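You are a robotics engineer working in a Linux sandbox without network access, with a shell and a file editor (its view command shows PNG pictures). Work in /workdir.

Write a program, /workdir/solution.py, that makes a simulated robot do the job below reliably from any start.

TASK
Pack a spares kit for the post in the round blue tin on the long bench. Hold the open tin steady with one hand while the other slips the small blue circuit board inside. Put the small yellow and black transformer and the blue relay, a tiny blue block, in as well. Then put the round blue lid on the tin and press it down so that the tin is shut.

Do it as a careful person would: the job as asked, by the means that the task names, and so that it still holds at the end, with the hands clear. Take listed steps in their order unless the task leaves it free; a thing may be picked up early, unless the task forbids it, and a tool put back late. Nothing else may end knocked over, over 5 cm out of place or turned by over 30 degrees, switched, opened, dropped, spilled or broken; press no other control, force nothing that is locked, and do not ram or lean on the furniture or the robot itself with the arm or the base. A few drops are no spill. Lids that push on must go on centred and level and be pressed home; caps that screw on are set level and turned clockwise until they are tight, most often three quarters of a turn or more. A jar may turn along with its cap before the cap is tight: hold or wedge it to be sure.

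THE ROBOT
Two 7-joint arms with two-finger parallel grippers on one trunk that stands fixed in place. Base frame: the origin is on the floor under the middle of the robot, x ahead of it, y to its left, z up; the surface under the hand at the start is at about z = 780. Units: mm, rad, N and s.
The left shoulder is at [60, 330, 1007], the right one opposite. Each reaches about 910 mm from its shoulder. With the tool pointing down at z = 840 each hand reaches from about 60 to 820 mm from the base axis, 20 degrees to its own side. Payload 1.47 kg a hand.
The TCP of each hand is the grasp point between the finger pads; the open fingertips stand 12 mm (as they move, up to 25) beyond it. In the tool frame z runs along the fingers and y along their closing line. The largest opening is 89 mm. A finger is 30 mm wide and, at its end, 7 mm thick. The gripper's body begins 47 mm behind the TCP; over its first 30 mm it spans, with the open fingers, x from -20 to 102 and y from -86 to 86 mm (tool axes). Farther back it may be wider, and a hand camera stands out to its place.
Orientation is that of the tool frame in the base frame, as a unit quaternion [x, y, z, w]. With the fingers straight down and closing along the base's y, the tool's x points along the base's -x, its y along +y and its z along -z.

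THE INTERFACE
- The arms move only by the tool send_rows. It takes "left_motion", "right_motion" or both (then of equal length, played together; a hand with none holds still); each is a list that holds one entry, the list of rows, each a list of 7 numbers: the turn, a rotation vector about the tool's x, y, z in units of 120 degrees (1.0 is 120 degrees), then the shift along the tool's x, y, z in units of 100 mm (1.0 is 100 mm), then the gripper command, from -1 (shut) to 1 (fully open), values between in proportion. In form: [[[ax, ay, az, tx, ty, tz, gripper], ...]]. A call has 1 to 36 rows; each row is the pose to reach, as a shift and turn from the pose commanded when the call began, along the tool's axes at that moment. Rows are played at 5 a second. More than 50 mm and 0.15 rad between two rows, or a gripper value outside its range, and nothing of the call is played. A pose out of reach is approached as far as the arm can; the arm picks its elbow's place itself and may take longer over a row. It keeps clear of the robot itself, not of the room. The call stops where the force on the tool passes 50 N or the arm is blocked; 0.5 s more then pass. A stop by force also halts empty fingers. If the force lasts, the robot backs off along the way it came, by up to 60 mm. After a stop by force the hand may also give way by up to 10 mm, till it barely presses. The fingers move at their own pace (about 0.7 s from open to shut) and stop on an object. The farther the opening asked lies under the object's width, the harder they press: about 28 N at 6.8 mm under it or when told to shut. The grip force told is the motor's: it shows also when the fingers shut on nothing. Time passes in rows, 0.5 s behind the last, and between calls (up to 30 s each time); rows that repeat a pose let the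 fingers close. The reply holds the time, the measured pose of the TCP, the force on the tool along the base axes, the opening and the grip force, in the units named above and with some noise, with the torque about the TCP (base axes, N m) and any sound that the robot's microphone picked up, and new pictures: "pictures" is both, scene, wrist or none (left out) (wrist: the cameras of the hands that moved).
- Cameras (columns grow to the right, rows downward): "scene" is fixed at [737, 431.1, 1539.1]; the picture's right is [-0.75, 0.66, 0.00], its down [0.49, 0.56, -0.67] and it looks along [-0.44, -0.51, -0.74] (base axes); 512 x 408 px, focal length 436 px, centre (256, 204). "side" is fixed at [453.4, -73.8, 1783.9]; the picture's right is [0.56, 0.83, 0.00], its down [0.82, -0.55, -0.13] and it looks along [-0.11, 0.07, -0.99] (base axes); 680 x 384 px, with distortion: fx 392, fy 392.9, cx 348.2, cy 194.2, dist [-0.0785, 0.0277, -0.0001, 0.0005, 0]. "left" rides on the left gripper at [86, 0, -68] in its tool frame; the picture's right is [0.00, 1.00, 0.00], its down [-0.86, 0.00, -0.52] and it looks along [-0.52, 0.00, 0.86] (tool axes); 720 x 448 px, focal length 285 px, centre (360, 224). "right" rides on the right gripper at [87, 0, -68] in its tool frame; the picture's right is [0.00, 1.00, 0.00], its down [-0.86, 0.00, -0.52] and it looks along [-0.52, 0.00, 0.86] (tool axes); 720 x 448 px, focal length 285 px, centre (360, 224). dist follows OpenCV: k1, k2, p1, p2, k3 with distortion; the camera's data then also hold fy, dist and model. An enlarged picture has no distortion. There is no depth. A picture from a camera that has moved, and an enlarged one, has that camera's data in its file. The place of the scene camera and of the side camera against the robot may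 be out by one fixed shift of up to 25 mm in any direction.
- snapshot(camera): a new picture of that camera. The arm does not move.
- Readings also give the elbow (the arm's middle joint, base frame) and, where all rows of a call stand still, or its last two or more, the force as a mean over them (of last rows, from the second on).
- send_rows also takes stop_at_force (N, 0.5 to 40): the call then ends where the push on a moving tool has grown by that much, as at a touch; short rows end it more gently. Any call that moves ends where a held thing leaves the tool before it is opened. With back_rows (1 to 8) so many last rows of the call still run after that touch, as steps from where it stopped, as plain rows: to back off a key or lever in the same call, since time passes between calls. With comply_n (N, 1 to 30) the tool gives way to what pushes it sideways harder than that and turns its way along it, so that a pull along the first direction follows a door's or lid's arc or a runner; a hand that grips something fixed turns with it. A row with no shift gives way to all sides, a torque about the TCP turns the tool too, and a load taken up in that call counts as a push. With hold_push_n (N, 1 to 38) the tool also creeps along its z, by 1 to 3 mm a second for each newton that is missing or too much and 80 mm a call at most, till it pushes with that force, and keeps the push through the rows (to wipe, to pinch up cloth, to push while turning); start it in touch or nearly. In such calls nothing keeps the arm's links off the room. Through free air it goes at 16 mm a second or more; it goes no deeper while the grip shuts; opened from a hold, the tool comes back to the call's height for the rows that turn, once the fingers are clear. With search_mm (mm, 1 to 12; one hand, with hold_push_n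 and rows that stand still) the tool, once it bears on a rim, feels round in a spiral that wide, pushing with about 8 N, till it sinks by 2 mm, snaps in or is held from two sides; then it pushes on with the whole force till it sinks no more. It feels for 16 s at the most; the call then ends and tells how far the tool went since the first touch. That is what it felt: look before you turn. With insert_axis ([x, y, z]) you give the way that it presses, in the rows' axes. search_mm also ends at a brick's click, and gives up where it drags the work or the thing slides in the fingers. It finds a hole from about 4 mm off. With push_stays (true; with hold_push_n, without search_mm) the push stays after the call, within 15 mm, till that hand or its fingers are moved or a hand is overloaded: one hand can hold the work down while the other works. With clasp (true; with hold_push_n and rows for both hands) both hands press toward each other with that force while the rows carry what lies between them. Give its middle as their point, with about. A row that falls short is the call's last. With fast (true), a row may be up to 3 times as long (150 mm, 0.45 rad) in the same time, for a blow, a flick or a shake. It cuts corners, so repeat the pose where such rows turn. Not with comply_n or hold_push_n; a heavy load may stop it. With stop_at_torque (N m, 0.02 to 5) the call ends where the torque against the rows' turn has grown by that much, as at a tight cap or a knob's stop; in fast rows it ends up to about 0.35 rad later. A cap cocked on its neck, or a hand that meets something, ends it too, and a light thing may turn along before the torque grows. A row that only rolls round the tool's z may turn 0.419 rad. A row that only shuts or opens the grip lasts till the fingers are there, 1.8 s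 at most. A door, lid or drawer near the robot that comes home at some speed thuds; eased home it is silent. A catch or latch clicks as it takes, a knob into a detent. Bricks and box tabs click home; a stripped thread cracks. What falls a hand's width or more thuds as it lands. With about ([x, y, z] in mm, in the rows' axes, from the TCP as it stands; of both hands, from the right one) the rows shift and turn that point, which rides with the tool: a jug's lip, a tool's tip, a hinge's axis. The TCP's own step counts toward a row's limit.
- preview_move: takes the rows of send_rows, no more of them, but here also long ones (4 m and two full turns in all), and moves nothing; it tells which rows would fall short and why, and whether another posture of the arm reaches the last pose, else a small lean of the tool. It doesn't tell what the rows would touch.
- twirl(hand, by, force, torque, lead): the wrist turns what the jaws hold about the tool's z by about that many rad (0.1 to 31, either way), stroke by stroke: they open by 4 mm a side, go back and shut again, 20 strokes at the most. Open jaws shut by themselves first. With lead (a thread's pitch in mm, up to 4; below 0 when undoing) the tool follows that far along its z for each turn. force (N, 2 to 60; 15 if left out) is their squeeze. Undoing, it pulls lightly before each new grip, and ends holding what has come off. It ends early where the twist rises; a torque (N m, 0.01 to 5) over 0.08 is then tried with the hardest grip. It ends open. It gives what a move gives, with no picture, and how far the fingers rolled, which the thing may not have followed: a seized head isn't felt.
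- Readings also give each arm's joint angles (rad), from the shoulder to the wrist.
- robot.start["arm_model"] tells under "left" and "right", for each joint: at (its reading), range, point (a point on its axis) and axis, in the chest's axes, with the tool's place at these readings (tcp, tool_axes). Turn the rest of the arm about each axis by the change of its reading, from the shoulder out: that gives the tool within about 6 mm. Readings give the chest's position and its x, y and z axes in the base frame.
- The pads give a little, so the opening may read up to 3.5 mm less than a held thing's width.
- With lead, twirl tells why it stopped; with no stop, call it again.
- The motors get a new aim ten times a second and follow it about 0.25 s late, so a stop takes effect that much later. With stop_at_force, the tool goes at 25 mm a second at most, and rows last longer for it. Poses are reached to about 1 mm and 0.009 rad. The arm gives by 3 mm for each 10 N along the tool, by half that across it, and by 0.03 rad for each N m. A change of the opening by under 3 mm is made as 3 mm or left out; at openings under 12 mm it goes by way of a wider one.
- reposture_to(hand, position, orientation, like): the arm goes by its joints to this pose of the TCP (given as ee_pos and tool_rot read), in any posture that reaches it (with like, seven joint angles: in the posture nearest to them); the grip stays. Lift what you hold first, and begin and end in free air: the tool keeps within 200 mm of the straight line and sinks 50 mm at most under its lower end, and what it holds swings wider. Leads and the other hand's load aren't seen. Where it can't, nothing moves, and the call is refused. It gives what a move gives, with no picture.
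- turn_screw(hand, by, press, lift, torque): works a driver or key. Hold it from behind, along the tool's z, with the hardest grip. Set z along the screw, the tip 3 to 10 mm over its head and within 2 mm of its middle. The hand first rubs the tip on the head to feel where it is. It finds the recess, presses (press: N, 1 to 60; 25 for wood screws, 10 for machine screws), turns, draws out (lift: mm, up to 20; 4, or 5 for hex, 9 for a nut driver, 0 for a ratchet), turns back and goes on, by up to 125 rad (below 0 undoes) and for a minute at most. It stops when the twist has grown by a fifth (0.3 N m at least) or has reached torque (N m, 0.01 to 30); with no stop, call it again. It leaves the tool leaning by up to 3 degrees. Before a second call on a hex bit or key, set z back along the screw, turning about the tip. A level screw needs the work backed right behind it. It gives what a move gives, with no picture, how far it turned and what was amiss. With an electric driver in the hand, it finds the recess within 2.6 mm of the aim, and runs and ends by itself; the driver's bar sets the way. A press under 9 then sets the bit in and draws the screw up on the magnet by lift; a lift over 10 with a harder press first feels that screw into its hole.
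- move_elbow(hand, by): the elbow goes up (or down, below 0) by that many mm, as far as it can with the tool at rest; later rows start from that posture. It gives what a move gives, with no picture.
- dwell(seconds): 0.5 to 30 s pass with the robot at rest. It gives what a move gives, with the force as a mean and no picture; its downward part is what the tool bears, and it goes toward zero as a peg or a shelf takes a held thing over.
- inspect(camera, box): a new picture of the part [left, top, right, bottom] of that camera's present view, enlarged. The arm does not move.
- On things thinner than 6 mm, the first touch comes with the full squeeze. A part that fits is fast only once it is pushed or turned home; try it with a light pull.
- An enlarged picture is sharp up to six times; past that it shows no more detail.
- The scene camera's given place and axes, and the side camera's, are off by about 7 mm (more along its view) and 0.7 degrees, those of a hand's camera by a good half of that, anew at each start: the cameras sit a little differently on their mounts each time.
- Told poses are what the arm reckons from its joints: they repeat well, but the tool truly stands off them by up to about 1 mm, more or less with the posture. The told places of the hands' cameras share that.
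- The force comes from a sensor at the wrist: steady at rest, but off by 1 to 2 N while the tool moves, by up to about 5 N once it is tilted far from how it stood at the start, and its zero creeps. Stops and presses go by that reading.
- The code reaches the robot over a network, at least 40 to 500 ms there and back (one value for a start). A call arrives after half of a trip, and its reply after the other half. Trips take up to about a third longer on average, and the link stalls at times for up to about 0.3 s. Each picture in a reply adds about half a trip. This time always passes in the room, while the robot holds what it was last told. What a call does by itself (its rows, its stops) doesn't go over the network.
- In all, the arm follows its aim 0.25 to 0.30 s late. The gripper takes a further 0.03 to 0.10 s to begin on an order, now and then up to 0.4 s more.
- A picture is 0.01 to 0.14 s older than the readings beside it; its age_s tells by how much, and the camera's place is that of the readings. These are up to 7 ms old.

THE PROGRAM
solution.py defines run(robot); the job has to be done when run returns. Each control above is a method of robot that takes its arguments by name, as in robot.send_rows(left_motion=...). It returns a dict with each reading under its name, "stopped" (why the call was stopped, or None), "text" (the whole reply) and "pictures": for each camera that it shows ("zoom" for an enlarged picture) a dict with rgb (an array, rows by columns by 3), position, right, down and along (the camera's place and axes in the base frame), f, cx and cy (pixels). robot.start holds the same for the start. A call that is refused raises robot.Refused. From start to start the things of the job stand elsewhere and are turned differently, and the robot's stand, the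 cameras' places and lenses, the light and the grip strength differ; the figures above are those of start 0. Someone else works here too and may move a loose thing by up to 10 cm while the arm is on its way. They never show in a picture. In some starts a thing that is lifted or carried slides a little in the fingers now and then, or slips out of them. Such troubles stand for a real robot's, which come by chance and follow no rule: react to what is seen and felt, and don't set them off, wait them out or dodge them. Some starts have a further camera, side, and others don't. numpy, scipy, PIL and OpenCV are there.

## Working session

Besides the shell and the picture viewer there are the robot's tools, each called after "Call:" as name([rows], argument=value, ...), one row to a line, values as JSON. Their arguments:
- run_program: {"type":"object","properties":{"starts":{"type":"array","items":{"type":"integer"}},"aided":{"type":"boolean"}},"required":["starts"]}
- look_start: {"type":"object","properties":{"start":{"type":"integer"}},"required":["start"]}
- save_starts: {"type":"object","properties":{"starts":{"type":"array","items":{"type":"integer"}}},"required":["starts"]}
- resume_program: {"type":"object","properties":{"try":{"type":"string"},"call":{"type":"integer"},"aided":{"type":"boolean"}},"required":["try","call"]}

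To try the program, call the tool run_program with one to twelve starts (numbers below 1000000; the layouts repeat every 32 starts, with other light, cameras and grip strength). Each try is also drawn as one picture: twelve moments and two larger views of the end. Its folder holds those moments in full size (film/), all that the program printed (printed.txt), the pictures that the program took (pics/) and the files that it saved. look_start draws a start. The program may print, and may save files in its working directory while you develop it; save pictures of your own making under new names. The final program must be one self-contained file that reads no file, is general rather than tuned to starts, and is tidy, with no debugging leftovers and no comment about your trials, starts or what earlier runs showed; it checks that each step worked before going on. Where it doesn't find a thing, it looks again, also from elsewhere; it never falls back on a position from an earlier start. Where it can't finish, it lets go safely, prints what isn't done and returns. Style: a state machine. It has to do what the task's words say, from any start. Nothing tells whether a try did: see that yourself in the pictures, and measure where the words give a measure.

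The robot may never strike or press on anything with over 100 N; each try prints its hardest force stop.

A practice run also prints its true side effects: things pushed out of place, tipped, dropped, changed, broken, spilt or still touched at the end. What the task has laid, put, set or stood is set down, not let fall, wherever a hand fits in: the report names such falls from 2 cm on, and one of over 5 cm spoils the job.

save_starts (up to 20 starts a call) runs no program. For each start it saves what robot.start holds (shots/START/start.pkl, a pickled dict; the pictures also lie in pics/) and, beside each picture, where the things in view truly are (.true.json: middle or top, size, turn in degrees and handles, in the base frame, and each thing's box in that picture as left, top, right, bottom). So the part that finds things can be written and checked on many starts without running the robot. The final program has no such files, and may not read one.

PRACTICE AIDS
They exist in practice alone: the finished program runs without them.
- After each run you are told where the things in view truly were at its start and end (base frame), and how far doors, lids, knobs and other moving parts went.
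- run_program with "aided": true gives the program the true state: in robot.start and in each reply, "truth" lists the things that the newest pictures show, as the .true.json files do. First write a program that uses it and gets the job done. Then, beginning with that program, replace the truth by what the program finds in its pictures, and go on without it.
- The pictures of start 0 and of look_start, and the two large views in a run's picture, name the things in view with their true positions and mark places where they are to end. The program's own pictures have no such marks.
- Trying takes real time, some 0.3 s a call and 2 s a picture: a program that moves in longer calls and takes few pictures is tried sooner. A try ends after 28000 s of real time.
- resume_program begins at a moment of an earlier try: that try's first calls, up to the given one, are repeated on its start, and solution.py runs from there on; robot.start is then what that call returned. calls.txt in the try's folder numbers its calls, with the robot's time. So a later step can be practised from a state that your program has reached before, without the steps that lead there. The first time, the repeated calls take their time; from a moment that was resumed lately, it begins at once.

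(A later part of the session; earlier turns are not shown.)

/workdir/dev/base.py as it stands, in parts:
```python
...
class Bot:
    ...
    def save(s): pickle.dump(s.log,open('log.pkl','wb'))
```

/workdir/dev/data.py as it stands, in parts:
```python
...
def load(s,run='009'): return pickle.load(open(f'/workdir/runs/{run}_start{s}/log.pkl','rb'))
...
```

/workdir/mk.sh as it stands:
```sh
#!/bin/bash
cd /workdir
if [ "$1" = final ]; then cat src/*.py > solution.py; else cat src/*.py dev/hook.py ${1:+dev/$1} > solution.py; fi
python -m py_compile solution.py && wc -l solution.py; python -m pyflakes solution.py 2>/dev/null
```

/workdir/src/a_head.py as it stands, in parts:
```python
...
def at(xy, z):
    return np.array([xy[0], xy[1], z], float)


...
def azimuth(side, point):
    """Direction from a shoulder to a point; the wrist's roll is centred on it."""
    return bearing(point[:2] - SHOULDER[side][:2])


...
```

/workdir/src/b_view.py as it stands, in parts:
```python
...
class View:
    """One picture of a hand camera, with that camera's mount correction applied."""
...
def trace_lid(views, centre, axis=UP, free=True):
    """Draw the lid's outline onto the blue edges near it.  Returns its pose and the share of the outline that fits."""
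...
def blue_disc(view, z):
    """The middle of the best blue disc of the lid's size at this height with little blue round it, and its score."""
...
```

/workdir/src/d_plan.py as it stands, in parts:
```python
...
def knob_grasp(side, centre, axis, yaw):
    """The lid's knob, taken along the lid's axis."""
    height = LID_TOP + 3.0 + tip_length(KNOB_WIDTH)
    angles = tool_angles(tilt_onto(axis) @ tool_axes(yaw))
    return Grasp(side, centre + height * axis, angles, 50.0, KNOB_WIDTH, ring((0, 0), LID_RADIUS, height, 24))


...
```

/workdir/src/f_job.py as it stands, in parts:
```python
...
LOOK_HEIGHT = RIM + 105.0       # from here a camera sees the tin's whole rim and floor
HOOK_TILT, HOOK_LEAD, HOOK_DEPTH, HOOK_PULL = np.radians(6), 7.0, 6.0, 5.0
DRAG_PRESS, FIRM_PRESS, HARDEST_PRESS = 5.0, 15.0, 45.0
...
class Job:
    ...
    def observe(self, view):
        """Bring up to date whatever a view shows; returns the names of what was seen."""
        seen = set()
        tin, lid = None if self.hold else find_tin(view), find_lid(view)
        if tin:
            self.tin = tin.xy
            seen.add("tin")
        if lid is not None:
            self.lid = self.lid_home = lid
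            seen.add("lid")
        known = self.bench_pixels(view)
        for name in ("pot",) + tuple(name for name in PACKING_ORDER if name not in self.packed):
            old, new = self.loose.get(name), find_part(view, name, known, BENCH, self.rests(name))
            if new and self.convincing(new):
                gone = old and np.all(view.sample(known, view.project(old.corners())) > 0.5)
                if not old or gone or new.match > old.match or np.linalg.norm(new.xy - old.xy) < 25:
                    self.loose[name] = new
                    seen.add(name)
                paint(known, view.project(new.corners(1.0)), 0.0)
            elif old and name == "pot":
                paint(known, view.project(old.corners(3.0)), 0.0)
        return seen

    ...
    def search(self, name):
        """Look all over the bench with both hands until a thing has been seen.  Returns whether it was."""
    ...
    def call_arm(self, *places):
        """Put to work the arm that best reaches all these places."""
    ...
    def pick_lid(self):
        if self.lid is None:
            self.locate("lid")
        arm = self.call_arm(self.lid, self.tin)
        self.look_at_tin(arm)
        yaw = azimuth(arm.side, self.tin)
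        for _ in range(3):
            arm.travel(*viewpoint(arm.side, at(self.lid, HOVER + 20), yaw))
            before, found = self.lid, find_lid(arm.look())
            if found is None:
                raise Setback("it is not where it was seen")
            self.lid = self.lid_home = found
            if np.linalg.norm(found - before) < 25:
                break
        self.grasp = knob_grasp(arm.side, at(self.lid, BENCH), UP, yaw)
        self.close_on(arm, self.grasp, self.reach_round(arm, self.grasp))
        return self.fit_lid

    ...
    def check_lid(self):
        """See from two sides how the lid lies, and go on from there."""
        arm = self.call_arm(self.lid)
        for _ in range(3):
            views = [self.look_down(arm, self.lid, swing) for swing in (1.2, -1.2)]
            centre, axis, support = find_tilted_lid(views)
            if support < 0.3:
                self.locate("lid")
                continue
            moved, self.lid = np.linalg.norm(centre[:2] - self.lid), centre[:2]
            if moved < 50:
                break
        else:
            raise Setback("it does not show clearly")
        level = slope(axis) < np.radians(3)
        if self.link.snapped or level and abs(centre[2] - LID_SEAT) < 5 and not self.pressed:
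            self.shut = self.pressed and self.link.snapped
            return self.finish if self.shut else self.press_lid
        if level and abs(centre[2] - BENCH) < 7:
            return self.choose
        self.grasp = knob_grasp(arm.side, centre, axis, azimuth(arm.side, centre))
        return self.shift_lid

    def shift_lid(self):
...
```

Call:
run_program(starts=[129,136,137,138], aided=true)

```text
start 129: the program ran to its end; ended at 297 s after 165 calls; force stops 0; side effects: none; picture: runs/031_start129/film.png
truly, at the start (base frame, mm): timing board middle [617.0, 31.0, 786.0], turned 169.0 degrees; biscuit tin middle [335.0, -46.0, 822.0], turned 106.0 degrees; transformer middle [640.0, 122.0, 795.0], turned 173.0 degrees; relay middle [539.0, -128.0, 790.0], turned 33.0 degrees; yellow pot middle [400.0, -240.0, 830.0], turned 180.0 degrees; lid middle [400.0, 250.0, 797.0], turned 180.0 degrees
truly, at the end (base frame, mm): timing board middle [357.0, -18.0, 790.0], turned -113.0 degrees; biscuit tin middle [344.0, -47.0, 822.0], turned 103.0 degrees; transformer middle [325.0, -85.0, 799.0], turned -24.0 degrees; relay middle [298.0, -34.0, 794.0], turned -15.0 degrees; yellow pot middle [400.0, -240.0, 830.0], turned 180.0 degrees; power board middle [540.0, -530.0, 813.0], turned -87.0 degrees; timing board middle [430.0, -710.0, 806.0], turned -85.0 degrees; lid middle [344.0, -47.0, 869.0], turned 180.0 degrees
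place_part (transformer): it slipped out of the fingers
The kit is packed and the tin is shut.

start 136: the program ran to its end; ended at 284 s after 159 calls; force stops 0; side effects: none; picture: runs/031_start136/film.png
truly, at the start (base frame, mm): timing board middle [668.0, 33.0, 786.0], turned 120.0 degrees; biscuit tin middle [481.0, -78.0, 822.0], turned 4.0 degrees; transformer middle [559.0, 92.0, 795.0], turned -141.0 degrees; relay middle [682.0, -137.0, 790.0], turned -47.0 degrees; yellow pot middle [450.0, -240.0, 830.0], turned 180.0 degrees; lid middle [450.0, 250.0, 797.0], turned 180.0 degrees
truly, at the end (base frame, mm): timing board middle [478.0, -51.0, 790.0], turned -85.0 degrees; biscuit tin middle [482.0, -81.0, 822.0], turned 6.0 degrees; transformer middle [491.0, -136.0, 799.0], turned 100.0 degrees; relay middle [535.0, -72.0, 794.0], turned 10.0 degrees; yellow pot middle [450.0, -240.0, 830.0], turned 180.0 degrees; timing board middle [480.0, -710.0, 806.0], turned -85.0 degrees; power board middle [590.0, -530.0, 813.0], turned -87.0 degrees
The kit is packed and the tin is shut.

start 137: the program ran to its end; ended at 543 s after 291 calls; force stops 0; side effects: none; picture: runs/031_start137/film.png
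truly, at the start (base frame, mm): timing board middle [622.0, 91.0, 786.0], turned 46.0 degrees; biscuit tin middle [353.0, -37.0, 822.0], turned 10.0 degrees; transformer middle [642.0, -115.0, 795.0], turned 53.0 degrees; relay middle [578.0, -202.0, 790.0], turned 139.0 degrees; yellow pot middle [400.0, -240.0, 830.0], turned 180.0 degrees; lid middle [400.0, 250.0, 797.0], turned 180.0 degrees
truly, at the end (base frame, mm): timing board middle [367.0, -14.0, 788.0], turned 77.0 degrees; biscuit tin middle [360.0, -42.0, 822.0], turned 9.0 degrees; transformer middle [346.0, -92.0, 799.0], turned 74.0 degrees; relay middle [305.0, -36.0, 794.0], turned 173.0 degrees; yellow pot middle [400.0, -240.0, 830.0], turned 180.0 degrees; power board middle [540.0, -530.0, 813.0], turned -87.0 degrees; timing board middle [430.0, -710.0, 806.0], turned -85.0 degrees; lid middle [360.0, -42.0, 869.0], turned -163.0 degrees
place_part (board): it slipped out of the fingers
fit_lid (lid): it slipped out of the fingers
fit_lid (lid): it slipped out of the fingers
The kit is packed and the tin is shut.

start 138: the program ran to its end; ended at 284 s after 151 calls; force stops 0; side effects: none; picture: runs/031_start138/film.png
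truly, at the start (base frame, mm): timing board middle [548.0, 128.0, 786.0], turned -87.0 degrees; biscuit tin middle [420.0, -113.0, 822.0], turned -85.0 degrees; transformer middle [638.0, 114.0, 795.0], turned 134.0 degrees; relay middle [554.0, -236.0, 790.0], turned 63.0 degrees; yellow pot middle [400.0, -290.0, 830.0], turned 180.0 degrees; lid middle [400.0, 200.0, 797.0], turned 180.0 degrees
truly, at the end (base frame, mm): timing board middle [445.0, -89.0, 790.0], turned 60.0 degrees; biscuit tin middle [428.0, -114.0, 822.0], turned -87.0 degrees; transformer middle [401.0, -158.0, 799.0], turned -121.0 degrees; relay middle [387.0, -92.0, 794.0], turned -30.0 degrees; yellow pot middle [400.0, -290.0, 830.0], turned 180.0 degrees; power board middle [540.0, -580.0, 813.0], turned -87.0 degrees; timing board middle [430.0, -760.0, 806.0], turned -85.0 degrees
The kit is packed and the tin is shut.
```

```bash
cd /workdir && ls runs/030_start129/pics | head -50 | tr '\n' ' '; echo; for s in 129 136; do awk '{printf "%s:%s:%s ",$1,$2,substr($4,1,5)}' runs/030_start$s/calls.txt | cut -c1-1500; echo; done
```

```text
000_left.json 000_left.png 000_right.json 000_right.png 000_scene.json 000_scene.png 000_side.json 000_side.png 001_left.json 001_left.png 002_right.json 002_right.png 008_left.json 008_left.png 011_left.json 011_left.png 013_left.json 013_left.png 016_left.json 016_left.png 018_left.json 018_left.png 021_left.json 021_left.png 027_right.json 027_right.png 029_right.json 029_right.png 032_right.json 032_right.png 034_right.json 034_right.png 036_right.json 036_right.png 039_right.json 039_right.png 041_right.json 041_right.png 048_right.json 048_right.png 052_left.json 052_left.png 059_left.json 059_left.png 076_left.json 076_left.png 081_right.json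 081_right.png 087_right.json 087_right.png 
1:0.1:snaps 2:0.7:snaps 3:5.8:send_ 4:7.4:send_ 5:8.4:move_ 6:10.7:send_ 7:10.7:snaps 8:14.5:send_ 9:14.6:snaps 10:18.3:send_ 11:18.6:snaps 12:20.9:send_ 13:21.0:snaps 14:23.6:send_ 15:23.6:snaps 16:26.1:send_ 17:26.2:snaps 18:29.2:send_ 19:30.5:move_ 20:35.1:send_ 21:36.3:send_ 22:36.3:snaps 23:40.0:send_ 24:40.1:snaps 25:43.8:send_ 26:43.9:snaps 27:46.2:send_ 28:46.3:snaps 29:48.6:send_ 30:48.7:snaps 31:50.8:send_ 32:50.9:snaps 33:53.6:send_ 34:53.7:snaps 35:56.1:send_ 36:58.9:send_ 37:60.5:send_ 38:61.6:dwell 39:61.6:snaps 40:65.7:send_ 41:67.3:send_ 42:67.4:snaps 43:69.2:send_ 44:73.8:send_ 45:75.2:send_ 46:77.1:send_ 47:78.3:send_ 48:78.4:snaps 49:80.0:send_ 50:81.8:send_ 51:83.4:send_ 52:87.2:send_ 53:88.3:move_ 54:90.0:send_ 55:91.2:send_ 56:92.6:send_ 57:95.0:send_ 58:96.3:move_ 59:101.7:send_ 60:103.4:send_ 61:103.4:snaps 62:108.8:send_ 63:110.6:send_ 64:113.9:send_ 65:114.1:snaps 66:118.7:send_ 67:121.5:send_ 68:123.1:send_ 69:124.2:dwell 70:124.3:snaps 71:127.6:send_ 72:127.7:snaps 73:129.6:send_ 74:134.2:send_ 75:135.6:send_ 76:138.0:send_ 77:139.2:send_ 78:139.3:snaps 79:141.0:send_ 80:142.9:send_ 81:143.9:send_ 82:146.1:send_ 83:149.3:send_ 84:150.7:send_ 85:151.9:send_ 86:153.6:send_ 87:158.3:send_ 88:159.7:send_ 89:164.3:send_ 90:166.1:send_ 91:166.2:snaps 92:171.4:send_ 93:173.1:send_ 94:176.9:send_ 95:176.9:snaps 96:182.3:send_ 97:185.1:send_ 98:186.7:send_ 99:187.8:dwell 100:187.9:snaps 101:191.3:send_ 102:191.4:snaps 103:193.2:send_ 104:197.8:send_ 105:199

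1:0.1:snaps 2:0.7:snaps 3:5.7:send_ 4:7.4:send_ 5:8.6:move_ 6:11.4:send_ 7:11.5:snaps 8:16.1:send_ 9:16.1:snaps 10:19.9:send_ 11:20.0:snaps 12:22.4:send_ 13:22.4:snaps 14:24.8:send_ 15:24.9:snaps 16:26.9:send_ 17:27.0:snaps 18:30.7:send_ 19:32.2:move_ 20:36.7:send_ 21:36.8:snaps 22:40.5:send_ 23:40.6:snaps 24:44.4:send_ 25:44.5:snaps 26:46.9:send_ 27:47.0:snaps 28:49.3:send_ 29:49.4:snaps 30:51.3:send_ 31:51.5:snaps 32:54.0:send_ 33:54.0:snaps 34:55.9:send_ 35:58.7:send_ 36:60.1:send_ 37:61.2:dwell 38:61.3:snaps 39:65.7:send_ 40:67.3:send_ 41:67.4:snaps 42:69.2:send_ 43:73.8:send_ 44:75.3:send_ 45:77.0:send_ 46:78.2:send_ 47:78.3:snaps 48:80.5:send_ 49:81.9:send_ 50:82.0:snaps 51:83.8:send_ 52:88.5:send_ 53:90.0:send_ 54:90.9:send_ 55:91.0:snaps 56:92.3:send_ 57:94.2:send_ 58:97.8:send_ 59:99.5:send_ 60:100.7:send_ 61:102.3:send_ 62:105.3:send_ 63:106.5:move_ 64:111.2:send_ 65:112.8:send_ 66:112.9:snaps 67:118.3:send_ 68:119.9:send_ 69:125.4:send_ 70:127.0:send_ 71:127.1:snaps 72:128.8:send_ 73:133.4:send_ 74:134.6:send_ 75:137.1:send_ 76:138.3:send_ 77:138.4:snaps 78:140.2:send_ 79:142.3:send_ 80:143.3:send_ 81:147.9:send_ 82:149.3:send_ 83:151.9:send_ 84:153.4:send_ 85:155.4:send_ 86:155.5:snaps 87:159.5:send_ 88:159.6:snaps 89:162.6:send_ 90:165.4:send_ 91:166.8:send_ 92:167.9:dwell 93:168.0:snaps 94:172.3:send_ 95:174.0:send_ 96:174.1:snaps 97:175.8:send_ 98:180.5:send_ 99:181.9:send_ 100:184.4:send_ 101:185.6:send_ 102:185.7:snaps 103:187.5:send_ 104:189.5:send_ 105:190.
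```

```bash
cd /workdir && cat > dev/pics.py <<'E'
import sys,glob,json
from PIL import Image, ImageDraw
items=sys.argv[2:]; run=sys.argv[1]; W,H=540,336
sheet=Image.new('RGB',(3*W,((len(items)+2)//3)*H))
for i,it in enumerate(items):
    s,k=it.split(':'); fs=sorted(glob.glob(f'/workdir/runs/{run}_start{s}/pics/*.png'))
    fs=[f for f in fs if not f.split('/')[-1].startswith('000')]; f=fs[int(k)]
    j=json.load(open(f[:-3]+'json')); im=Image.open(f).convert('RGB').resize((W,H),Image.LANCZOS)
    ImageDraw.Draw(im).text((4,4),f"{s}:{k} {f.split('/')[-1]} {[round(x) for x in j['position']]}",fill=(255,255,0))
    sheet.paste(im,((i%3)*W,(i//3)*H))
sheet.save('/workdir/v/a.png')
E
python dev/pics.py 030 129:15 129:16 129:17 129:18 129:21 129:22 136:16 136:17 136:18 136:19 136:20 136:21
```

```text
(no output)
```

View /workdir/v/a.png

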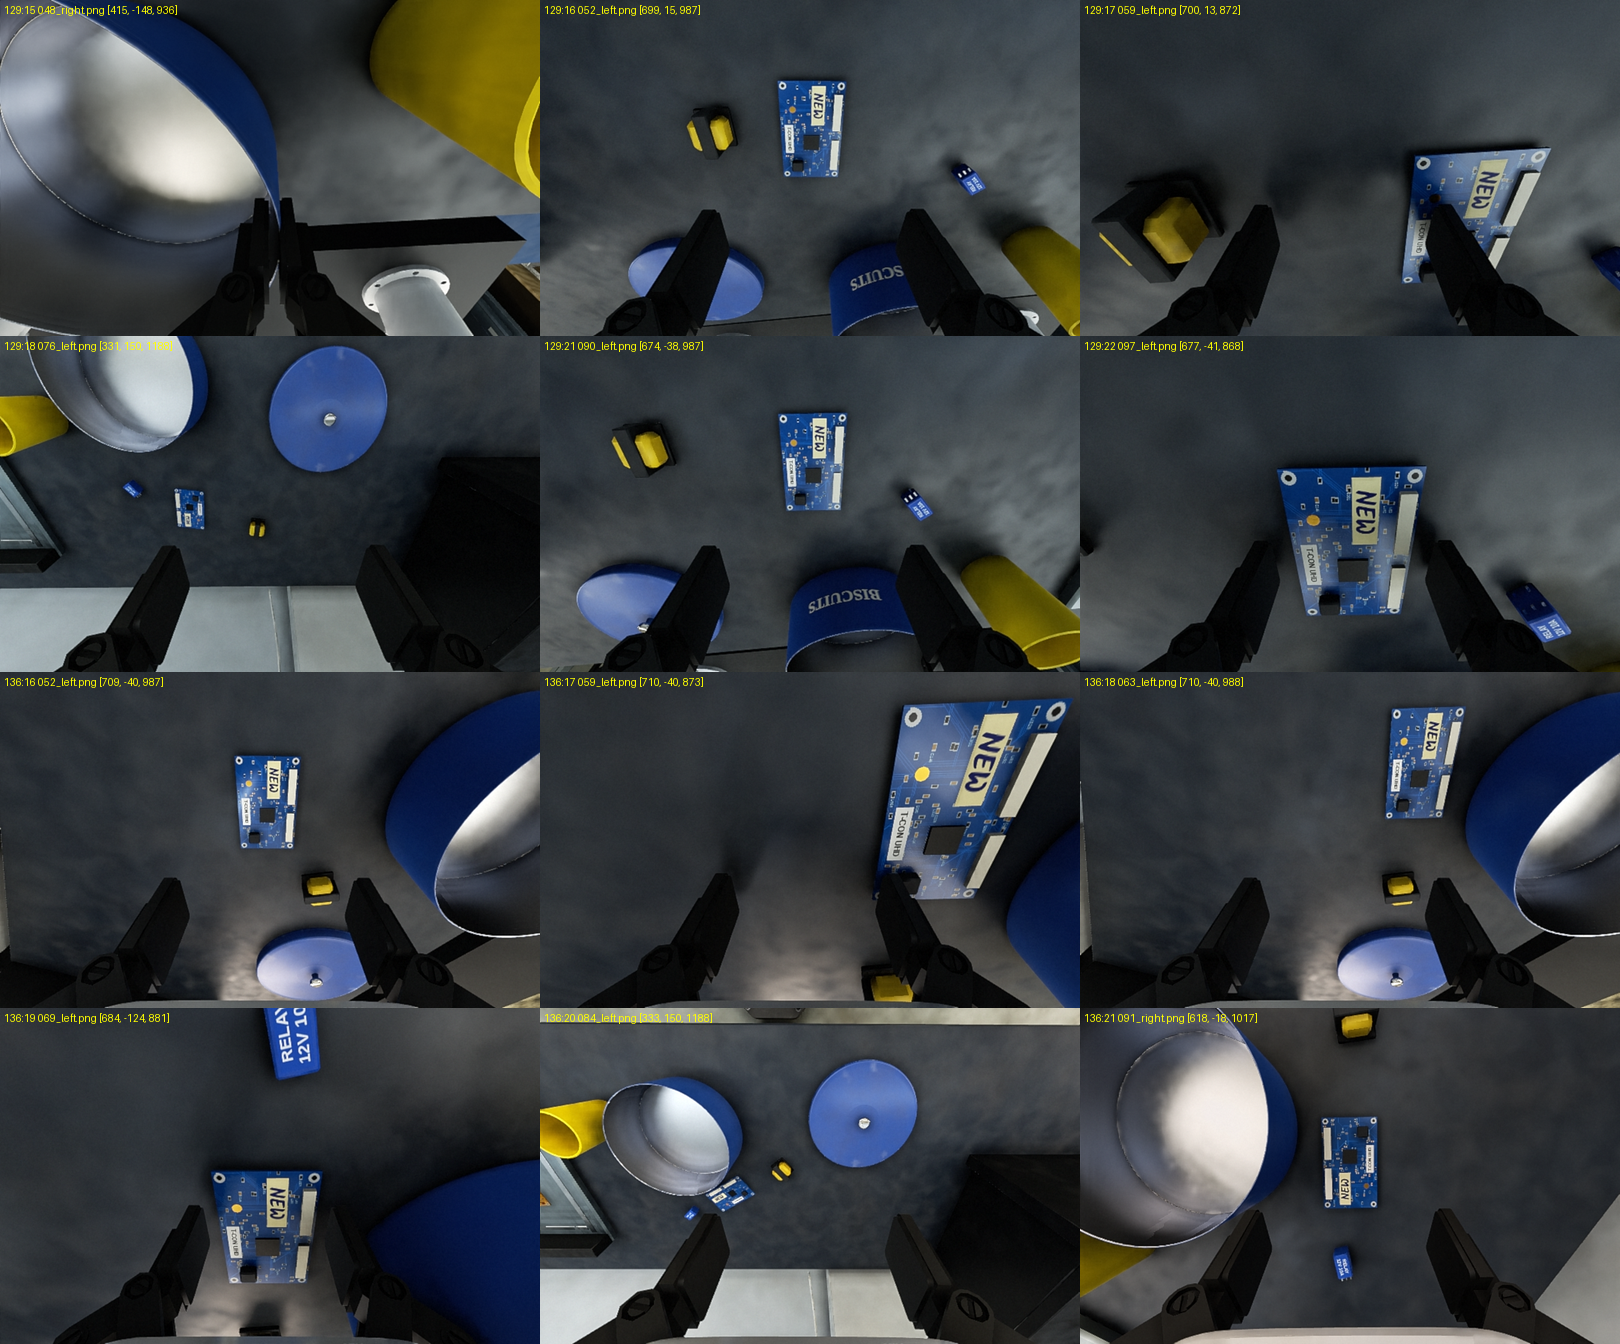

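```bash
cd /workdir && python - <<'E'
import glob,json
for s in (137,138):
    fs=[f for f in sorted(glob.glob(f'/workdir/runs/030_start{s}/pics/*.json')) if not f.split('/')[-1].startswith('000')]
    print(s,[(i,f.split('/')[-1][:5],[round(x) for x in json.load(open(f))['position']]) for i,f in enumerate(fs) if i>17])
E
awk '$1>125{printf "%s:%s:%s ",$1,$2,substr($4,1,5)}' runs/030_start137/calls.txt
```

```text
137 [(18, '064_r', [435, -139, 937]), (19, '085_l', [405, -107, 1038]), (20, '091_r', [699, -43, 988]), (21, '096_r', [699, -42, 884]), (22, '105_l', [333, 150, 1188]), (23, '110_r', [749, -153, 990]), (24, '115_r', [685, -37, 890]), (25, '120_r', [415, 21, 1038]), (26, '129_r', [414, 22, 1039]), (27, '132_r', [644, -261, 989]), (28, '136_r', [647, -259, 882]), (29, '141_r', [415, 22, 1038]), (30, '150_r', [414, 21, 1039]), (31, '152_r', [414, 21, 1039]), (32, '154_r', [413, 27, 1008]), (33, '160_r', [303, 71, 1139]), (34, '163_r', [458, -82, 1139]), (35, '167_r', [315, 293, 1139]), (36, '173_l', [468, 341, 1139]), (37, '175_l', [418, 132, 1138]), (38, '177_l', [405, -109, 1037]), (39, '180_l', [452, 181, 1008]), (40, '186_l', [405, -109, 1019]), (41, '214_r', [308, 70, 1139]), (42, '216_r', [461, -85, 1139])]
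138 [(18, '064_r', [463, -236, 937]), (19, '084_l', [472, -183, 1038]), (20, '086_l', [701, 47, 989]), (21, '091_l', [701, 48, 885]), (22, '104_l', [332, 150, 1188]), (23, '106_l', [625, 40, 988]), (24, '111_l', [623, 37, 884]), (25, '116_l', [471, -182, 1038]), (26, '126_l', [470, -182, 1038]), (27, '131_r', [590, -164, 989]), (28, '136_r', [592, -165, 882]), (29, '141_r', [492, -71, 1039]), (30, '150_r', [493, -74, 1039]), (31, '156_l', [471, -183, 1039]), (32, '158_l', [450, 134, 1009]), (33, '165_l', [469, -183, 1020]), (34, '198_r', [400, 1, 1139]), (35, '200_r', [512, -185, 1139])]
126:230.1:snaps 127:231.6:send_ 128:234.7:send_ 129:236.0:move_ 130:239.9:send_ 131:240.0:snaps 132:244.6:send_ 133:244.7:snaps 134:249.7:send_ 135:250.6:send_ 136:251.4:send_ 137:251.5:snaps 138:256.0:send_ 139:260.2:send_ 140:261.4:move_ 141:264.4:send_ 142:264.5:snaps 143:269.8:send_ 144:269.9:snaps 145:272.6:send_ 146:272.7:snaps 147:275.2:send_ 148:275.2:snaps 149:276.7:send_ 150:281.2:send_ 151:282.8:send_ 152:284.8:send_ 153:287.4:send_ 154:287.5:snaps 155:289.3:send_ 156:291.5:send_ 157:293.3:send_ 158:295.6:send_ 159:297.5:send_ 160:298.9:send_ 161:300.0:send_ 162:300.8:send_ 163:302.4:send_ 164:303.5:dwell 165:304.6:send_ 166:306.8:send_ 167:307.9:dwell 168:308.9:send_ 169:310.0:dwell 170:311.0:send_ 171:312.1:dwell 172:313.0:send_ 173:314.1:dwell 174:316.1:send_ 175:316.9:send_ 176:318.5:send_ 177:321.3:send_ 178:325.2:send_ 179:325.3:snaps 180:329.9:send_ 181:329.9:snaps 182:333.4:send_ 183:334.6:move_ 
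```

```bash
cd /workdir && python dev/pics.py 030 137:31 137:32 137:33 137:34 137:35 137:36 138:20 138:21 138:22
```

```text
(no output)
```

View /workdir/v/a.png

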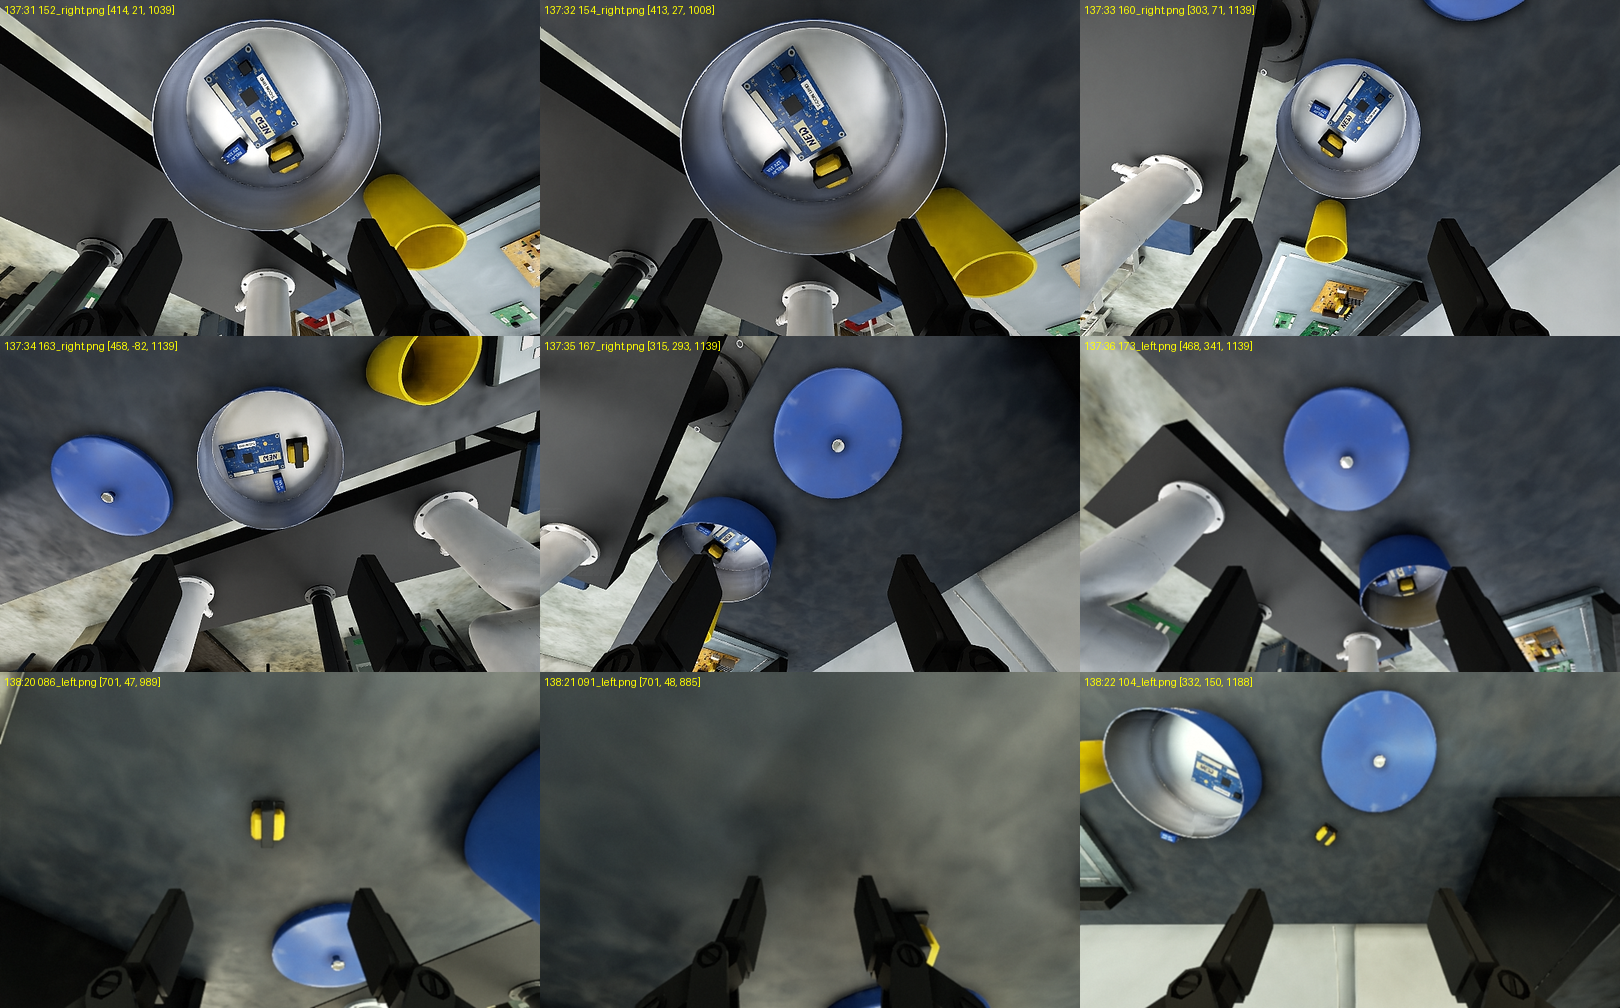

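```bash
cd /workdir && cat > dev/off.py <<'E'
import sys,glob,json,re,numpy as np
from PIL import Image
src=''.join(open(f).read() for f in sorted(glob.glob('/workdir/src/*.py')))
import types; S=types.ModuleType('S'); sys.modules['S']=S; exec(compile(src,'sol','exec'),S.__dict__)
def load(f,gap=89.0):
    j=json.load(open(f[:-3]+'json')); j['rgb']=np.array(Image.open(f).convert('RGB'))
    C=np.column_stack([j['right'],j['down'],j['along']]); T=np.array([[0,-.857,-.515],[1,0,0],[0,-.515,.857]])
    R=C@T.T; p=np.array(j['position'])-R@[86.5,0,-68]
    return S.View(j,np.zeros(6),p,R,gap)
def hands(d): return [f for f in sorted(glob.glob(d+'/pics/*.png')) if re.search('left|right',f) and not f.split('/')[-1].startswith('000')]
E
cat > dev/t20.py <<'E'
from off import *
import cv2
from multiprocessing import Pool
def one(d):
    cv2.setNumThreads(1); out=[]
    for i,f in enumerate(hands(d)):
        v=load(f); xy,fill=S.blue_disc(v,S.BENCH+6.5)
        if fill<0.4: continue
        c,_,sup=S.trace_lid([v],S.at(xy,S.BENCH),free=False)
        if sup>0.35: out.append((d.split('start')[-1],i,f.split('/')[-1],c[:2].round(),round(fill,2),round(sup,2),v.position.round()))
    return out
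ds=sorted(glob.glob(f'/workdir/runs/{sys.argv[1]}_start*'))
with Pool(2) as p: res=p.map(one,ds)
good=[]
for out in res:
    home=np.median([o[3] for o in out],0)
    for o in out:
        if np.linalg.norm(o[3]-home)>25: print('odd',o,home)
        else: good.append(o[4:6])
good=np.array(good); print(len(good),np.percentile(good,[0,2,5,10,25,50],axis=0).T)
E
cd dev && time python t20.py 030
```

```text
odd ('136', 40, '213_left.png', array([449., 185.]), 0.97, np.float64(1.0), array([ 539.,  228., 1138.])) [450.  248.5]
odd ('136', 41, '215_left.png', array([451., 185.]), 0.96, np.float64(0.89), array([ 447.,   30., 1138.])) [450.  248.5]
odd ('136', 43, '219_left.png', array([452., 188.]), 0.97, np.float64(0.57), array([ 511.,  125., 1008.])) [450.  248.5]
107 [[0.4    0.4512 0.503  0.546  0.695  0.82  ]
 [0.36   0.36   0.37   0.406  0.46   0.61  ]]
real	0m11.008s
user	0m20.227s
sys	0m0.392s
```

```bash
cd /workdir/dev && cat > t21.py <<'E'
from off import *
import cv2
from multiprocessing import Pool
def one(d):
    cv2.setNumThreads(1); out=[]
    for i,f in enumerate(hands(d)):
      for gap in (89,50,20):
        v=load(f,gap); xy,fill=S.blue_disc(v,S.BENCH+6.5)
        if fill<0.3: continue
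        c,_,sup=S.trace_lid([v],S.at(xy,S.BENCH),free=False)
        if sup>0.2: out.append((d.split('start')[-1],i,gap,c[:2].round(),round(fill,2),round(float(sup),2),v.position.round()))
    return out
ds=sorted(glob.glob(f'/workdir/runs/{sys.argv[1]}_start*'))
with Pool(2) as p: res=p.map(one,ds)
for out in res:
    home=np.median([o[3] for o in out],0)
    for o in out:
        if np.linalg.norm(o[3]-home)>25 and o[5]>0.27: print('odd',*o,home)
E
python t21.py 030
```

```text
odd 128 16 50 [ 342. -100.] 0.31 0.32 [722. -20. 988.] [394. 150.]
odd 128 16 20 [ 342. -100.] 0.49 0.32 [722. -20. 988.] [394. 150.]
odd 129 21 89 [342. -52.] 0.37 0.29 [674. -38. 987.] [400. 253.]
odd 129 26 89 [342. -54.] 0.38 0.3 [674. -40. 987.] [400. 253.]
odd 132 20 89 [ 330. -100.] 0.36 0.33 [ 645. -128.  987.] [401. 150.]
odd 132 20 50 [ 330. -100.] 0.36 0.33 [ 645. -128.  987.] [401. 150.]
odd 132 20 20 [ 330. -100.] 0.36 0.33 [ 645. -128.  987.] [401. 150.]
odd 132 22 89 [ 330. -100.] 0.34 0.33 [ 644. -127.  988.] [401. 150.]
odd 132 22 50 [ 330. -100.] 0.34 0.33 [ 644. -127.  988.] [401. 150.]
odd 132 22 20 [ 330. -100.] 0.34 0.33 [ 644. -127.  988.] [401. 150.]
odd 133 16 20 [ 341. -108.] 0.3 0.29 [717.  84. 988.] [399.  201.5]
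odd 135 23 20 [397. -25.] 0.41 0.29 [750.  50. 989.] [444. 249.]
odd 136 40 89 [449. 185.] 0.97 1.0 [ 539.  228. 1138.] [450. 249.]
odd 136 40 50 [449. 185.] 0.97 1.0 [ 539.  228. 1138.] [450. 249.]
odd 136 40 20 [449. 185.] 0.97 1.0 [ 539.  228. 1138.] [450. 249.]
odd 136 41 89 [451. 185.] 0.96 0.89 [ 447.   30. 1138.] [450. 249.]
odd 136 41 50 [451. 185.] 0.96 0.88 [ 447.   30. 1138.] [450. 249.]
odd 136 41 20 [451. 185.] 0.89 0.76 [ 447.   30. 1138.] [450. 249.]
odd 136 43 89 [452. 188.] 0.97 0.57 [ 511.  125. 1008.] [450. 249.]
odd 136 43 50 [451. 188.] 0.92 0.49 [ 511.  125. 1008.] [450. 249.]
odd 136 43 20 [451. 188.] 0.84 0.48 [ 511.  125. 1008.] [450. 249.]
odd 137 20 50 [341. -38.] 0.61 0.34 [699. -43. 988.] [402. 255.]
odd 137 20 20 [341. -38.] 0.62 0.36 [699. -43. 988.] [402. 255.]
odd 137 27 89 [347. -30.] 0.38 0.38 [ 644. -261.  989.] [402. 255.]
```

```bash
cd /workdir && python - <<'E'
p='src/f_job.py'; s=open(p).read()
old='''        if lid is not None:
            self.lid = self.lid_home = lid
            seen.add("lid")
'''
new='''        if lid is not None and (self.tin is None or np.linalg.norm(lid - self.tin) > TIN_AND_LID_APART):
            self.lid = self.lid_home = lid
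            seen.add("lid")
'''
assert old in s; s=s.replace(old,new)
old='''HOOK_TILT, HOOK_LEAD'''
s=s.replace(old,'''TIN_AND_LID_APART = 170.0       # a blue disc nearer than this to the tin's middle is the tin's own wall
HOOK_TILT, HOOK_LEAD''',1)
old='''        arm = self.call_arm(self.lid)
        for _ in range(3):
            views = '''
new='''        for _ in range(3):
            arm = self.call_arm(self.lid)
            views = '''
assert old in s; s=s.replace(old,new)
old='''        self.grasp = knob_grasp(arm.side, centre, axis, azimuth(arm.side, centre))
        return self.shift_lid
'''
assert old in s
open(p,'w').write(s)
E
./mk.sh
```

```text
1645 solution.py
```

Call:
run_program(starts=[140,141,142,143,144,145,146,147,148,149,150,151], aided=true)

```text
start 140: the program ran to its end; ended at 297 s after 152 calls; force stops 0; side effects: none; picture: runs/032_start140/film.png
truly, at the start (base frame, mm): timing board middle [627.0, -70.0, 786.0], turned -43.0 degrees; biscuit tin middle [344.0, -67.0, 822.0], turned -18.0 degrees; transformer middle [589.0, 79.0, 795.0], turned -54.0 degrees; relay middle [514.0, -59.0, 790.0], turned -13.0 degrees; yellow pot middle [400.0, -240.0, 830.0], turned 180.0 degrees; lid middle [400.0, 250.0, 797.0], turned 180.0 degrees
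truly, at the end (base frame, mm): timing board middle [353.0, -40.0, 790.0], turned 75.0 degrees; biscuit tin middle [346.0, -67.0, 822.0], turned -17.0 degrees; transformer middle [334.0, -115.0, 799.0], turned 75.0 degrees; relay middle [300.0, -52.0, 794.0], turned -17.0 degrees; yellow pot middle [400.0, -240.0, 830.0], turned 180.0 degrees; power board middle [540.0, -530.0, 813.0], turned -87.0 degrees
The kit is packed and the tin is shut.

start 141: the program ran to its end; ended at 277 s after 151 calls; force stops 0; side effects: none; picture: runs/032_start141/film.png
truly, at the start (base frame, mm): timing board middle [622.0, -203.0, 786.0], turned 10.0 degrees; biscuit tin middle [355.0, -46.0, 822.0], turned 149.0 degrees; transformer middle [545.0, 119.0, 795.0], turned 26.0 degrees; relay middle [556.0, -125.0, 790.0], turned 94.0 degrees; lid middle [400.0, 250.0, 797.0], turned 180.0 degrees; yellow pot middle [400.0, -240.0, 830.0], turned 180.0 degrees
truly, at the end (base frame, mm): timing board middle [360.0, -70.0, 790.0], turned -86.0 degrees; biscuit tin middle [362.0, -40.0, 822.0], turned 150.0 degrees; transformer middle [354.0, 12.0, 799.0], turned -82.0 degrees; relay middle [414.0, -37.0, 794.0], turned 4.0 degrees; yellow pot middle [400.0, -240.0, 830.0], turned 180.0 degrees; power board middle [540.0, -530.0, 813.0], turned -87.0 degrees; timing board middle [430.0, -710.0, 806.0], turned -85.0 degrees; lid middle [361.0, -40.0, 869.0], turned 180.0 degrees
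The kit is packed and the tin is shut.

start 142: the program ran to its end; ended at 323 s after 184 calls; force stops 0; side effects: none; picture: runs/032_start142/film.png
truly, at the start (base frame, mm): timing board middle [554.0, -100.0, 786.0], turned 102.0 degrees; biscuit tin middle [359.0, -42.0, 822.0], turned 171.0 degrees; transformer middle [520.0, 73.0, 795.0], turned 109.0 degrees; relay middle [460.0, -219.0, 790.0], turned 6.0 degrees; yellow pot middle [350.0, -290.0, 830.0], turned 180.0 degrees; lid middle [350.0, 200.0, 797.0], turned 180.0 degrees
truly, at the end (base frame, mm): timing board middle [373.0, -70.0, 790.0], turned -77.0 degrees; biscuit tin middle [369.0, -41.0, 822.0], turned 174.0 degrees; transformer middle [361.0, 8.0, 799.0], turned 99.0 degrees; relay middle [420.0, -18.0, 794.0], turned 23.0 degrees; yellow pot middle [350.0, -290.0, 830.0], turned 180.0 degrees; power board middle [490.0, -580.0, 813.0], turned -87.0 degrees; timing board middle [380.0, -760.0, 806.0], turned -85.0 degrees; lid middle [369.0, -41.0, 869.0], turned 179.0 degrees
place_part (transformer): it slipped out of the fingers
fit_lid (lid): it slipped out of the fingers
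The kit is packed and the tin is shut.

start 143: the program ran to its end; ended at 279 s after 152 calls; force stops 0; side effects: none; picture: runs/032_start143/film.png
truly, at the start (base frame, mm): timing board middle [626.0, -60.0, 786.0], turned 167.0 degrees; biscuit tin middle [376.0, -112.0, 822.0], turned 107.0 degrees; transformer middle [548.0, 41.0, 795.0], turned -21.0 degrees; relay middle [569.0, -266.0, 790.0], turned -120.0 degrees; yellow pot middle [400.0, -340.0, 830.0], turned 180.0 degrees; lid middle [400.0, 150.0, 797.0], turned 180.0 degrees
truly, at the end (base frame, mm): timing board middle [388.0, -83.0, 790.0], turned -105.0 degrees; biscuit tin middle [379.0, -112.0, 822.0], turned 108.0 degrees; transformer middle [365.0, -160.0, 799.0], turned 75.0 degrees; relay middle [328.0, -98.0, 794.0], turned 164.0 degrees; yellow pot middle [400.0, -340.0, 830.0], turned 180.0 degrees; power board middle [540.0, -630.0, 813.0], turned -87.0 degrees
The kit is packed and the tin is shut.

start 144: the program ran to its end; ended at 342 s after 188 calls; force stops 0; side effects: none; picture: runs/032_start144/film.png
truly, at the start (base frame, mm): timing board middle [553.0, -192.0, 786.0], turned -79.0 degrees; biscuit tin middle [305.0, -48.0, 822.0], turned 172.0 degrees; transformer middle [554.0, 36.0, 795.0], turned 104.0 degrees; relay middle [454.0, -76.0, 790.0], turned 78.0 degrees; yellow pot middle [350.0, -290.0, 830.0], turned 180.0 degrees; lid middle [350.0, 200.0, 797.0], turned 180.0 degrees
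truly, at the end (base frame, mm): timing board middle [343.0, -62.0, 790.0], turned 99.0 degrees; biscuit tin middle [315.0, -45.0, 822.0], turned 175.0 degrees; transformer middle [272.0, -40.0, 799.0], turned 173.0 degrees; relay middle [305.0, 4.0, 794.0], turned -172.0 degrees; yellow pot middle [350.0, -290.0, 830.0], turned 180.0 degrees; power board middle [490.0, -580.0, 813.0], turned -87.0 degrees; timing board middle [380.0, -760.0, 806.0], turned -85.0 degrees; lid middle [315.0, -45.0, 869.0], turned -178.0 degrees
place_part (board): it slipped out of the fingers
place_part (board): it slipped out of the fingers
The kit is packed and the tin is shut.

start 145: the program ran to its end; ended at 295 s after 155 calls; force stops 0; side effects: none; picture: runs/032_start145/film.png
truly, at the start (base frame, mm): timing board middle [628.0, -125.0, 786.0], turned 137.0 degrees; biscuit tin middle [354.0, -137.0, 822.0], turned 81.0 degrees; transformer middle [631.0, 20.0, 795.0], turned -19.0 degrees; relay middle [622.0, -286.0, 790.0], turned -139.0 degrees; lid middle [400.0, 150.0, 797.0], turned 180.0 degrees; yellow pot middle [400.0, -340.0, 830.0], turned 180.0 degrees
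truly, at the end (base frame, mm): timing board middle [353.0, -164.0, 790.0], turned 84.0 degrees; biscuit tin middle [358.0, -134.0, 822.0], turned 81.0 degrees; transformer middle [363.0, -86.0, 799.0], turned -98.0 degrees; relay middle [407.0, -132.0, 794.0], turned -177.0 degrees; yellow pot middle [400.0, -340.0, 830.0], turned 180.0 degrees; lid middle [358.0, -135.0, 869.0], turned 180.0 degrees; power board middle [540.0, -630.0, 813.0], turned -87.0 degrees
The kit is packed and the tin is shut.

start 146: the program ran to its end; ended at 339 s after 165 calls; force stops 0; side effects: none; picture: runs/032_start146/film.png
truly, at the start (base frame, mm): timing board middle [624.0, 101.0, 786.0], turned 69.0 degrees; biscuit tin middle [380.0, -30.0, 822.0], turned 180.0 degrees; transformer middle [533.0, 84.0, 795.0], turned 14.0 degrees; relay middle [519.0, -114.0, 790.0], turned 104.0 degrees; yellow pot middle [400.0, -240.0, 830.0], turned 180.0 degrees; lid middle [400.0, 250.0, 797.0], turned 180.0 degrees
truly, at the end (base frame, mm): timing board middle [397.0, -2.0, 790.0], turned -108.0 degrees; biscuit tin middle [389.0, -31.0, 822.0], turned 177.0 degrees; transformer middle [373.0, -81.0, 799.0], turned 72.0 degrees; relay middle [342.0, -14.0, 794.0], turned -18.0 degrees; yellow pot middle [400.0, -240.0, 830.0], turned 180.0 degrees; power board middle [540.0, -530.0, 813.0], turned -87.0 degrees; timing board middle [430.0, -710.0, 806.0], turned -85.0 degrees; lid middle [388.0, -31.0, 869.0], turned 179.0 degrees
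fit_lid (lid): it slipped out of the fingers
The kit is packed and the tin is shut.

start 147: the program ran to its end; ended at 333 s after 157 calls; force stops 0; side effects: none; picture: runs/032_start147/film.png
truly, at the start (base frame, mm): timing board middle [678.0, 11.0, 786.0], turned 55.0 degrees; biscuit tin middle [475.0, -64.0, 822.0], turned -19.0 degrees; transformer middle [598.0, 190.0, 795.0], turned 86.0 degrees; relay middle [649.0, -92.0, 790.0], turned -40.0 degrees; yellow pot middle [450.0, -240.0, 830.0], turned 180.0 degrees; lid middle [450.0, 250.0, 797.0], turned 180.0 degrees
truly, at the end (base frame, mm): timing board middle [488.0, -35.0, 790.0], turned 75.0 degrees; biscuit tin middle [480.0, -64.0, 822.0], turned -19.0 degrees; transformer middle [467.0, -116.0, 799.0], turned -104.0 degrees; relay middle [433.0, -57.0, 794.0], turned -8.0 degrees; yellow pot middle [450.0, -240.0, 830.0], turned 180.0 degrees; timing board middle [480.0, -710.0, 806.0], turned -85.0 degrees; power board middle [590.0, -530.0, 813.0], turned -87.0 degrees
The kit is packed and the tin is shut.

start 148: the program ran to its end; ended at 384 s after 203 calls; force stops 0; side effects: none; picture: runs/032_start148/film.png
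truly, at the start (base frame, mm): timing board middle [602.0, -42.0, 786.0], turned 122.0 degrees; biscuit tin middle [361.0, -48.0, 822.0], turned -66.0 degrees; transformer middle [649.0, 163.0, 795.0], turned 75.0 degrees; relay middle [644.0, -155.0, 790.0], turned 59.0 degrees; yellow pot middle [400.0, -240.0, 830.0], turned -180.0 degrees; lid middle [400.0, 250.0, 797.0], turned -180.0 degrees
truly, at the end (base frame, mm): timing board middle [439.0, -45.0, 790.0], turned -87.0 degrees; biscuit tin middle [442.0, -75.0, 822.0], turned -66.0 degrees; transformer middle [446.0, -128.0, 799.0], turned -87.0 degrees; relay middle [393.0, -76.0, 794.0], turned 4.0 degrees; yellow pot middle [400.0, -240.0, 830.0], turned -180.0 degrees; power board middle [540.0, -530.0, 813.0], turned -87.0 degrees
calibrate (left camera): the views of the tin disagree
place_part (transformer): it slipped out of the fingers
The kit is packed and the tin is shut.

start 149: the program ran to its end; ended at 294 s after 157 calls; force stops 0; side effects: none; picture: runs/032_start149/film.png
truly, at the start (base frame, mm): timing board middle [604.0, -45.0, 786.0], turned 137.0 degrees; biscuit tin middle [386.0, -5.0, 822.0], turned -153.0 degrees; transformer middle [543.0, 165.0, 795.0], turned -105.0 degrees; relay middle [615.0, -172.0, 790.0], turned 77.0 degrees; lid middle [400.0, 250.0, 797.0], turned 180.0 degrees; yellow pot middle [400.0, -240.0, 830.0], turned 180.0 degrees
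truly, at the end (base frame, mm): timing board middle [390.0, -34.0, 790.0], turned 95.0 degrees; biscuit tin middle [388.0, -4.0, 822.0], turned -155.0 degrees; transformer middle [384.0, 46.0, 799.0], turned -87.0 degrees; relay middle [340.0, -8.0, 794.0], turned 5.0 degrees; yellow pot middle [400.0, -240.0, 830.0], turned 180.0 degrees; power board middle [540.0, -530.0, 813.0], turned -87.0 degrees; timing board middle [430.0, -710.0, 806.0], turned -85.0 degrees; lid middle [388.0, -4.0, 869.0], turned 180.0 degrees
The kit is packed and the tin is shut.

start 150: the program ran to its end; ended at 262 s after 144 calls; force stops 0; side effects: none; picture: runs/032_start150/film.png
truly, at the start (base frame, mm): timing board middle [592.0, 32.0, 786.0], turned -66.0 degrees; biscuit tin middle [302.0, -96.0, 822.0], turned 69.0 degrees; transformer middle [589.0, 142.0, 795.0], turned -41.0 degrees; relay middle [480.0, -71.0, 790.0], turned 123.0 degrees; yellow pot middle [350.0, -290.0, 830.0], turned 180.0 degrees; lid middle [350.0, 200.0, 797.0], turned 180.0 degrees
truly, at the end (base frame, mm): timing board middle [318.0, -69.0, 790.0], turned 69.0 degrees; biscuit tin middle [307.0, -97.0, 822.0], turned 69.0 degrees; transformer middle [290.0, -144.0, 799.0], turned 69.0 degrees; relay middle [257.0, -78.0, 794.0], turned 159.0 degrees; yellow pot middle [350.0, -290.0, 830.0], turned 180.0 degrees; power board middle [490.0, -580.0, 813.0], turned -87.0 degrees; timing board middle [380.0, -760.0, 806.0], turned -85.0 degrees; lid middle [306.0, -97.0, 869.0], turned 180.0 degrees
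The kit is packed and the tin is shut.

start 151: the program ran to its end; ended at 299 s after 150 calls; force stops 0; side effects: none; picture: runs/032_start151/film.png
truly, at the start (base frame, mm): timing board middle [656.0, -128.0, 786.0], turned -36.0 degrees; biscuit tin middle [418.0, -46.0, 822.0], turned -101.0 degrees; transformer middle [619.0, 20.0, 795.0], turned 77.0 degrees; relay middle [562.0, 91.0, 790.0], turned 60.0 degrees; yellow pot middle [450.0, -240.0, 830.0], turned 180.0 degrees; lid middle [450.0, 250.0, 797.0], turned 180.0 degrees
truly, at the end (base frame, mm): timing board middle [412.0, -71.0, 790.0], turned -91.0 degrees; biscuit tin middle [415.0, -42.0, 822.0], turned -106.0 degrees; transformer middle [415.0, 9.0, 799.0], turned -90.0 degrees; relay middle [466.0, -42.0, 794.0], turned 0.0 degrees; yellow pot middle [450.0, -240.0, 830.0], turned 180.0 degrees; power board middle [590.0, -530.0, 813.0], turned -87.0 degrees
The kit is packed and the tin is shut.
```

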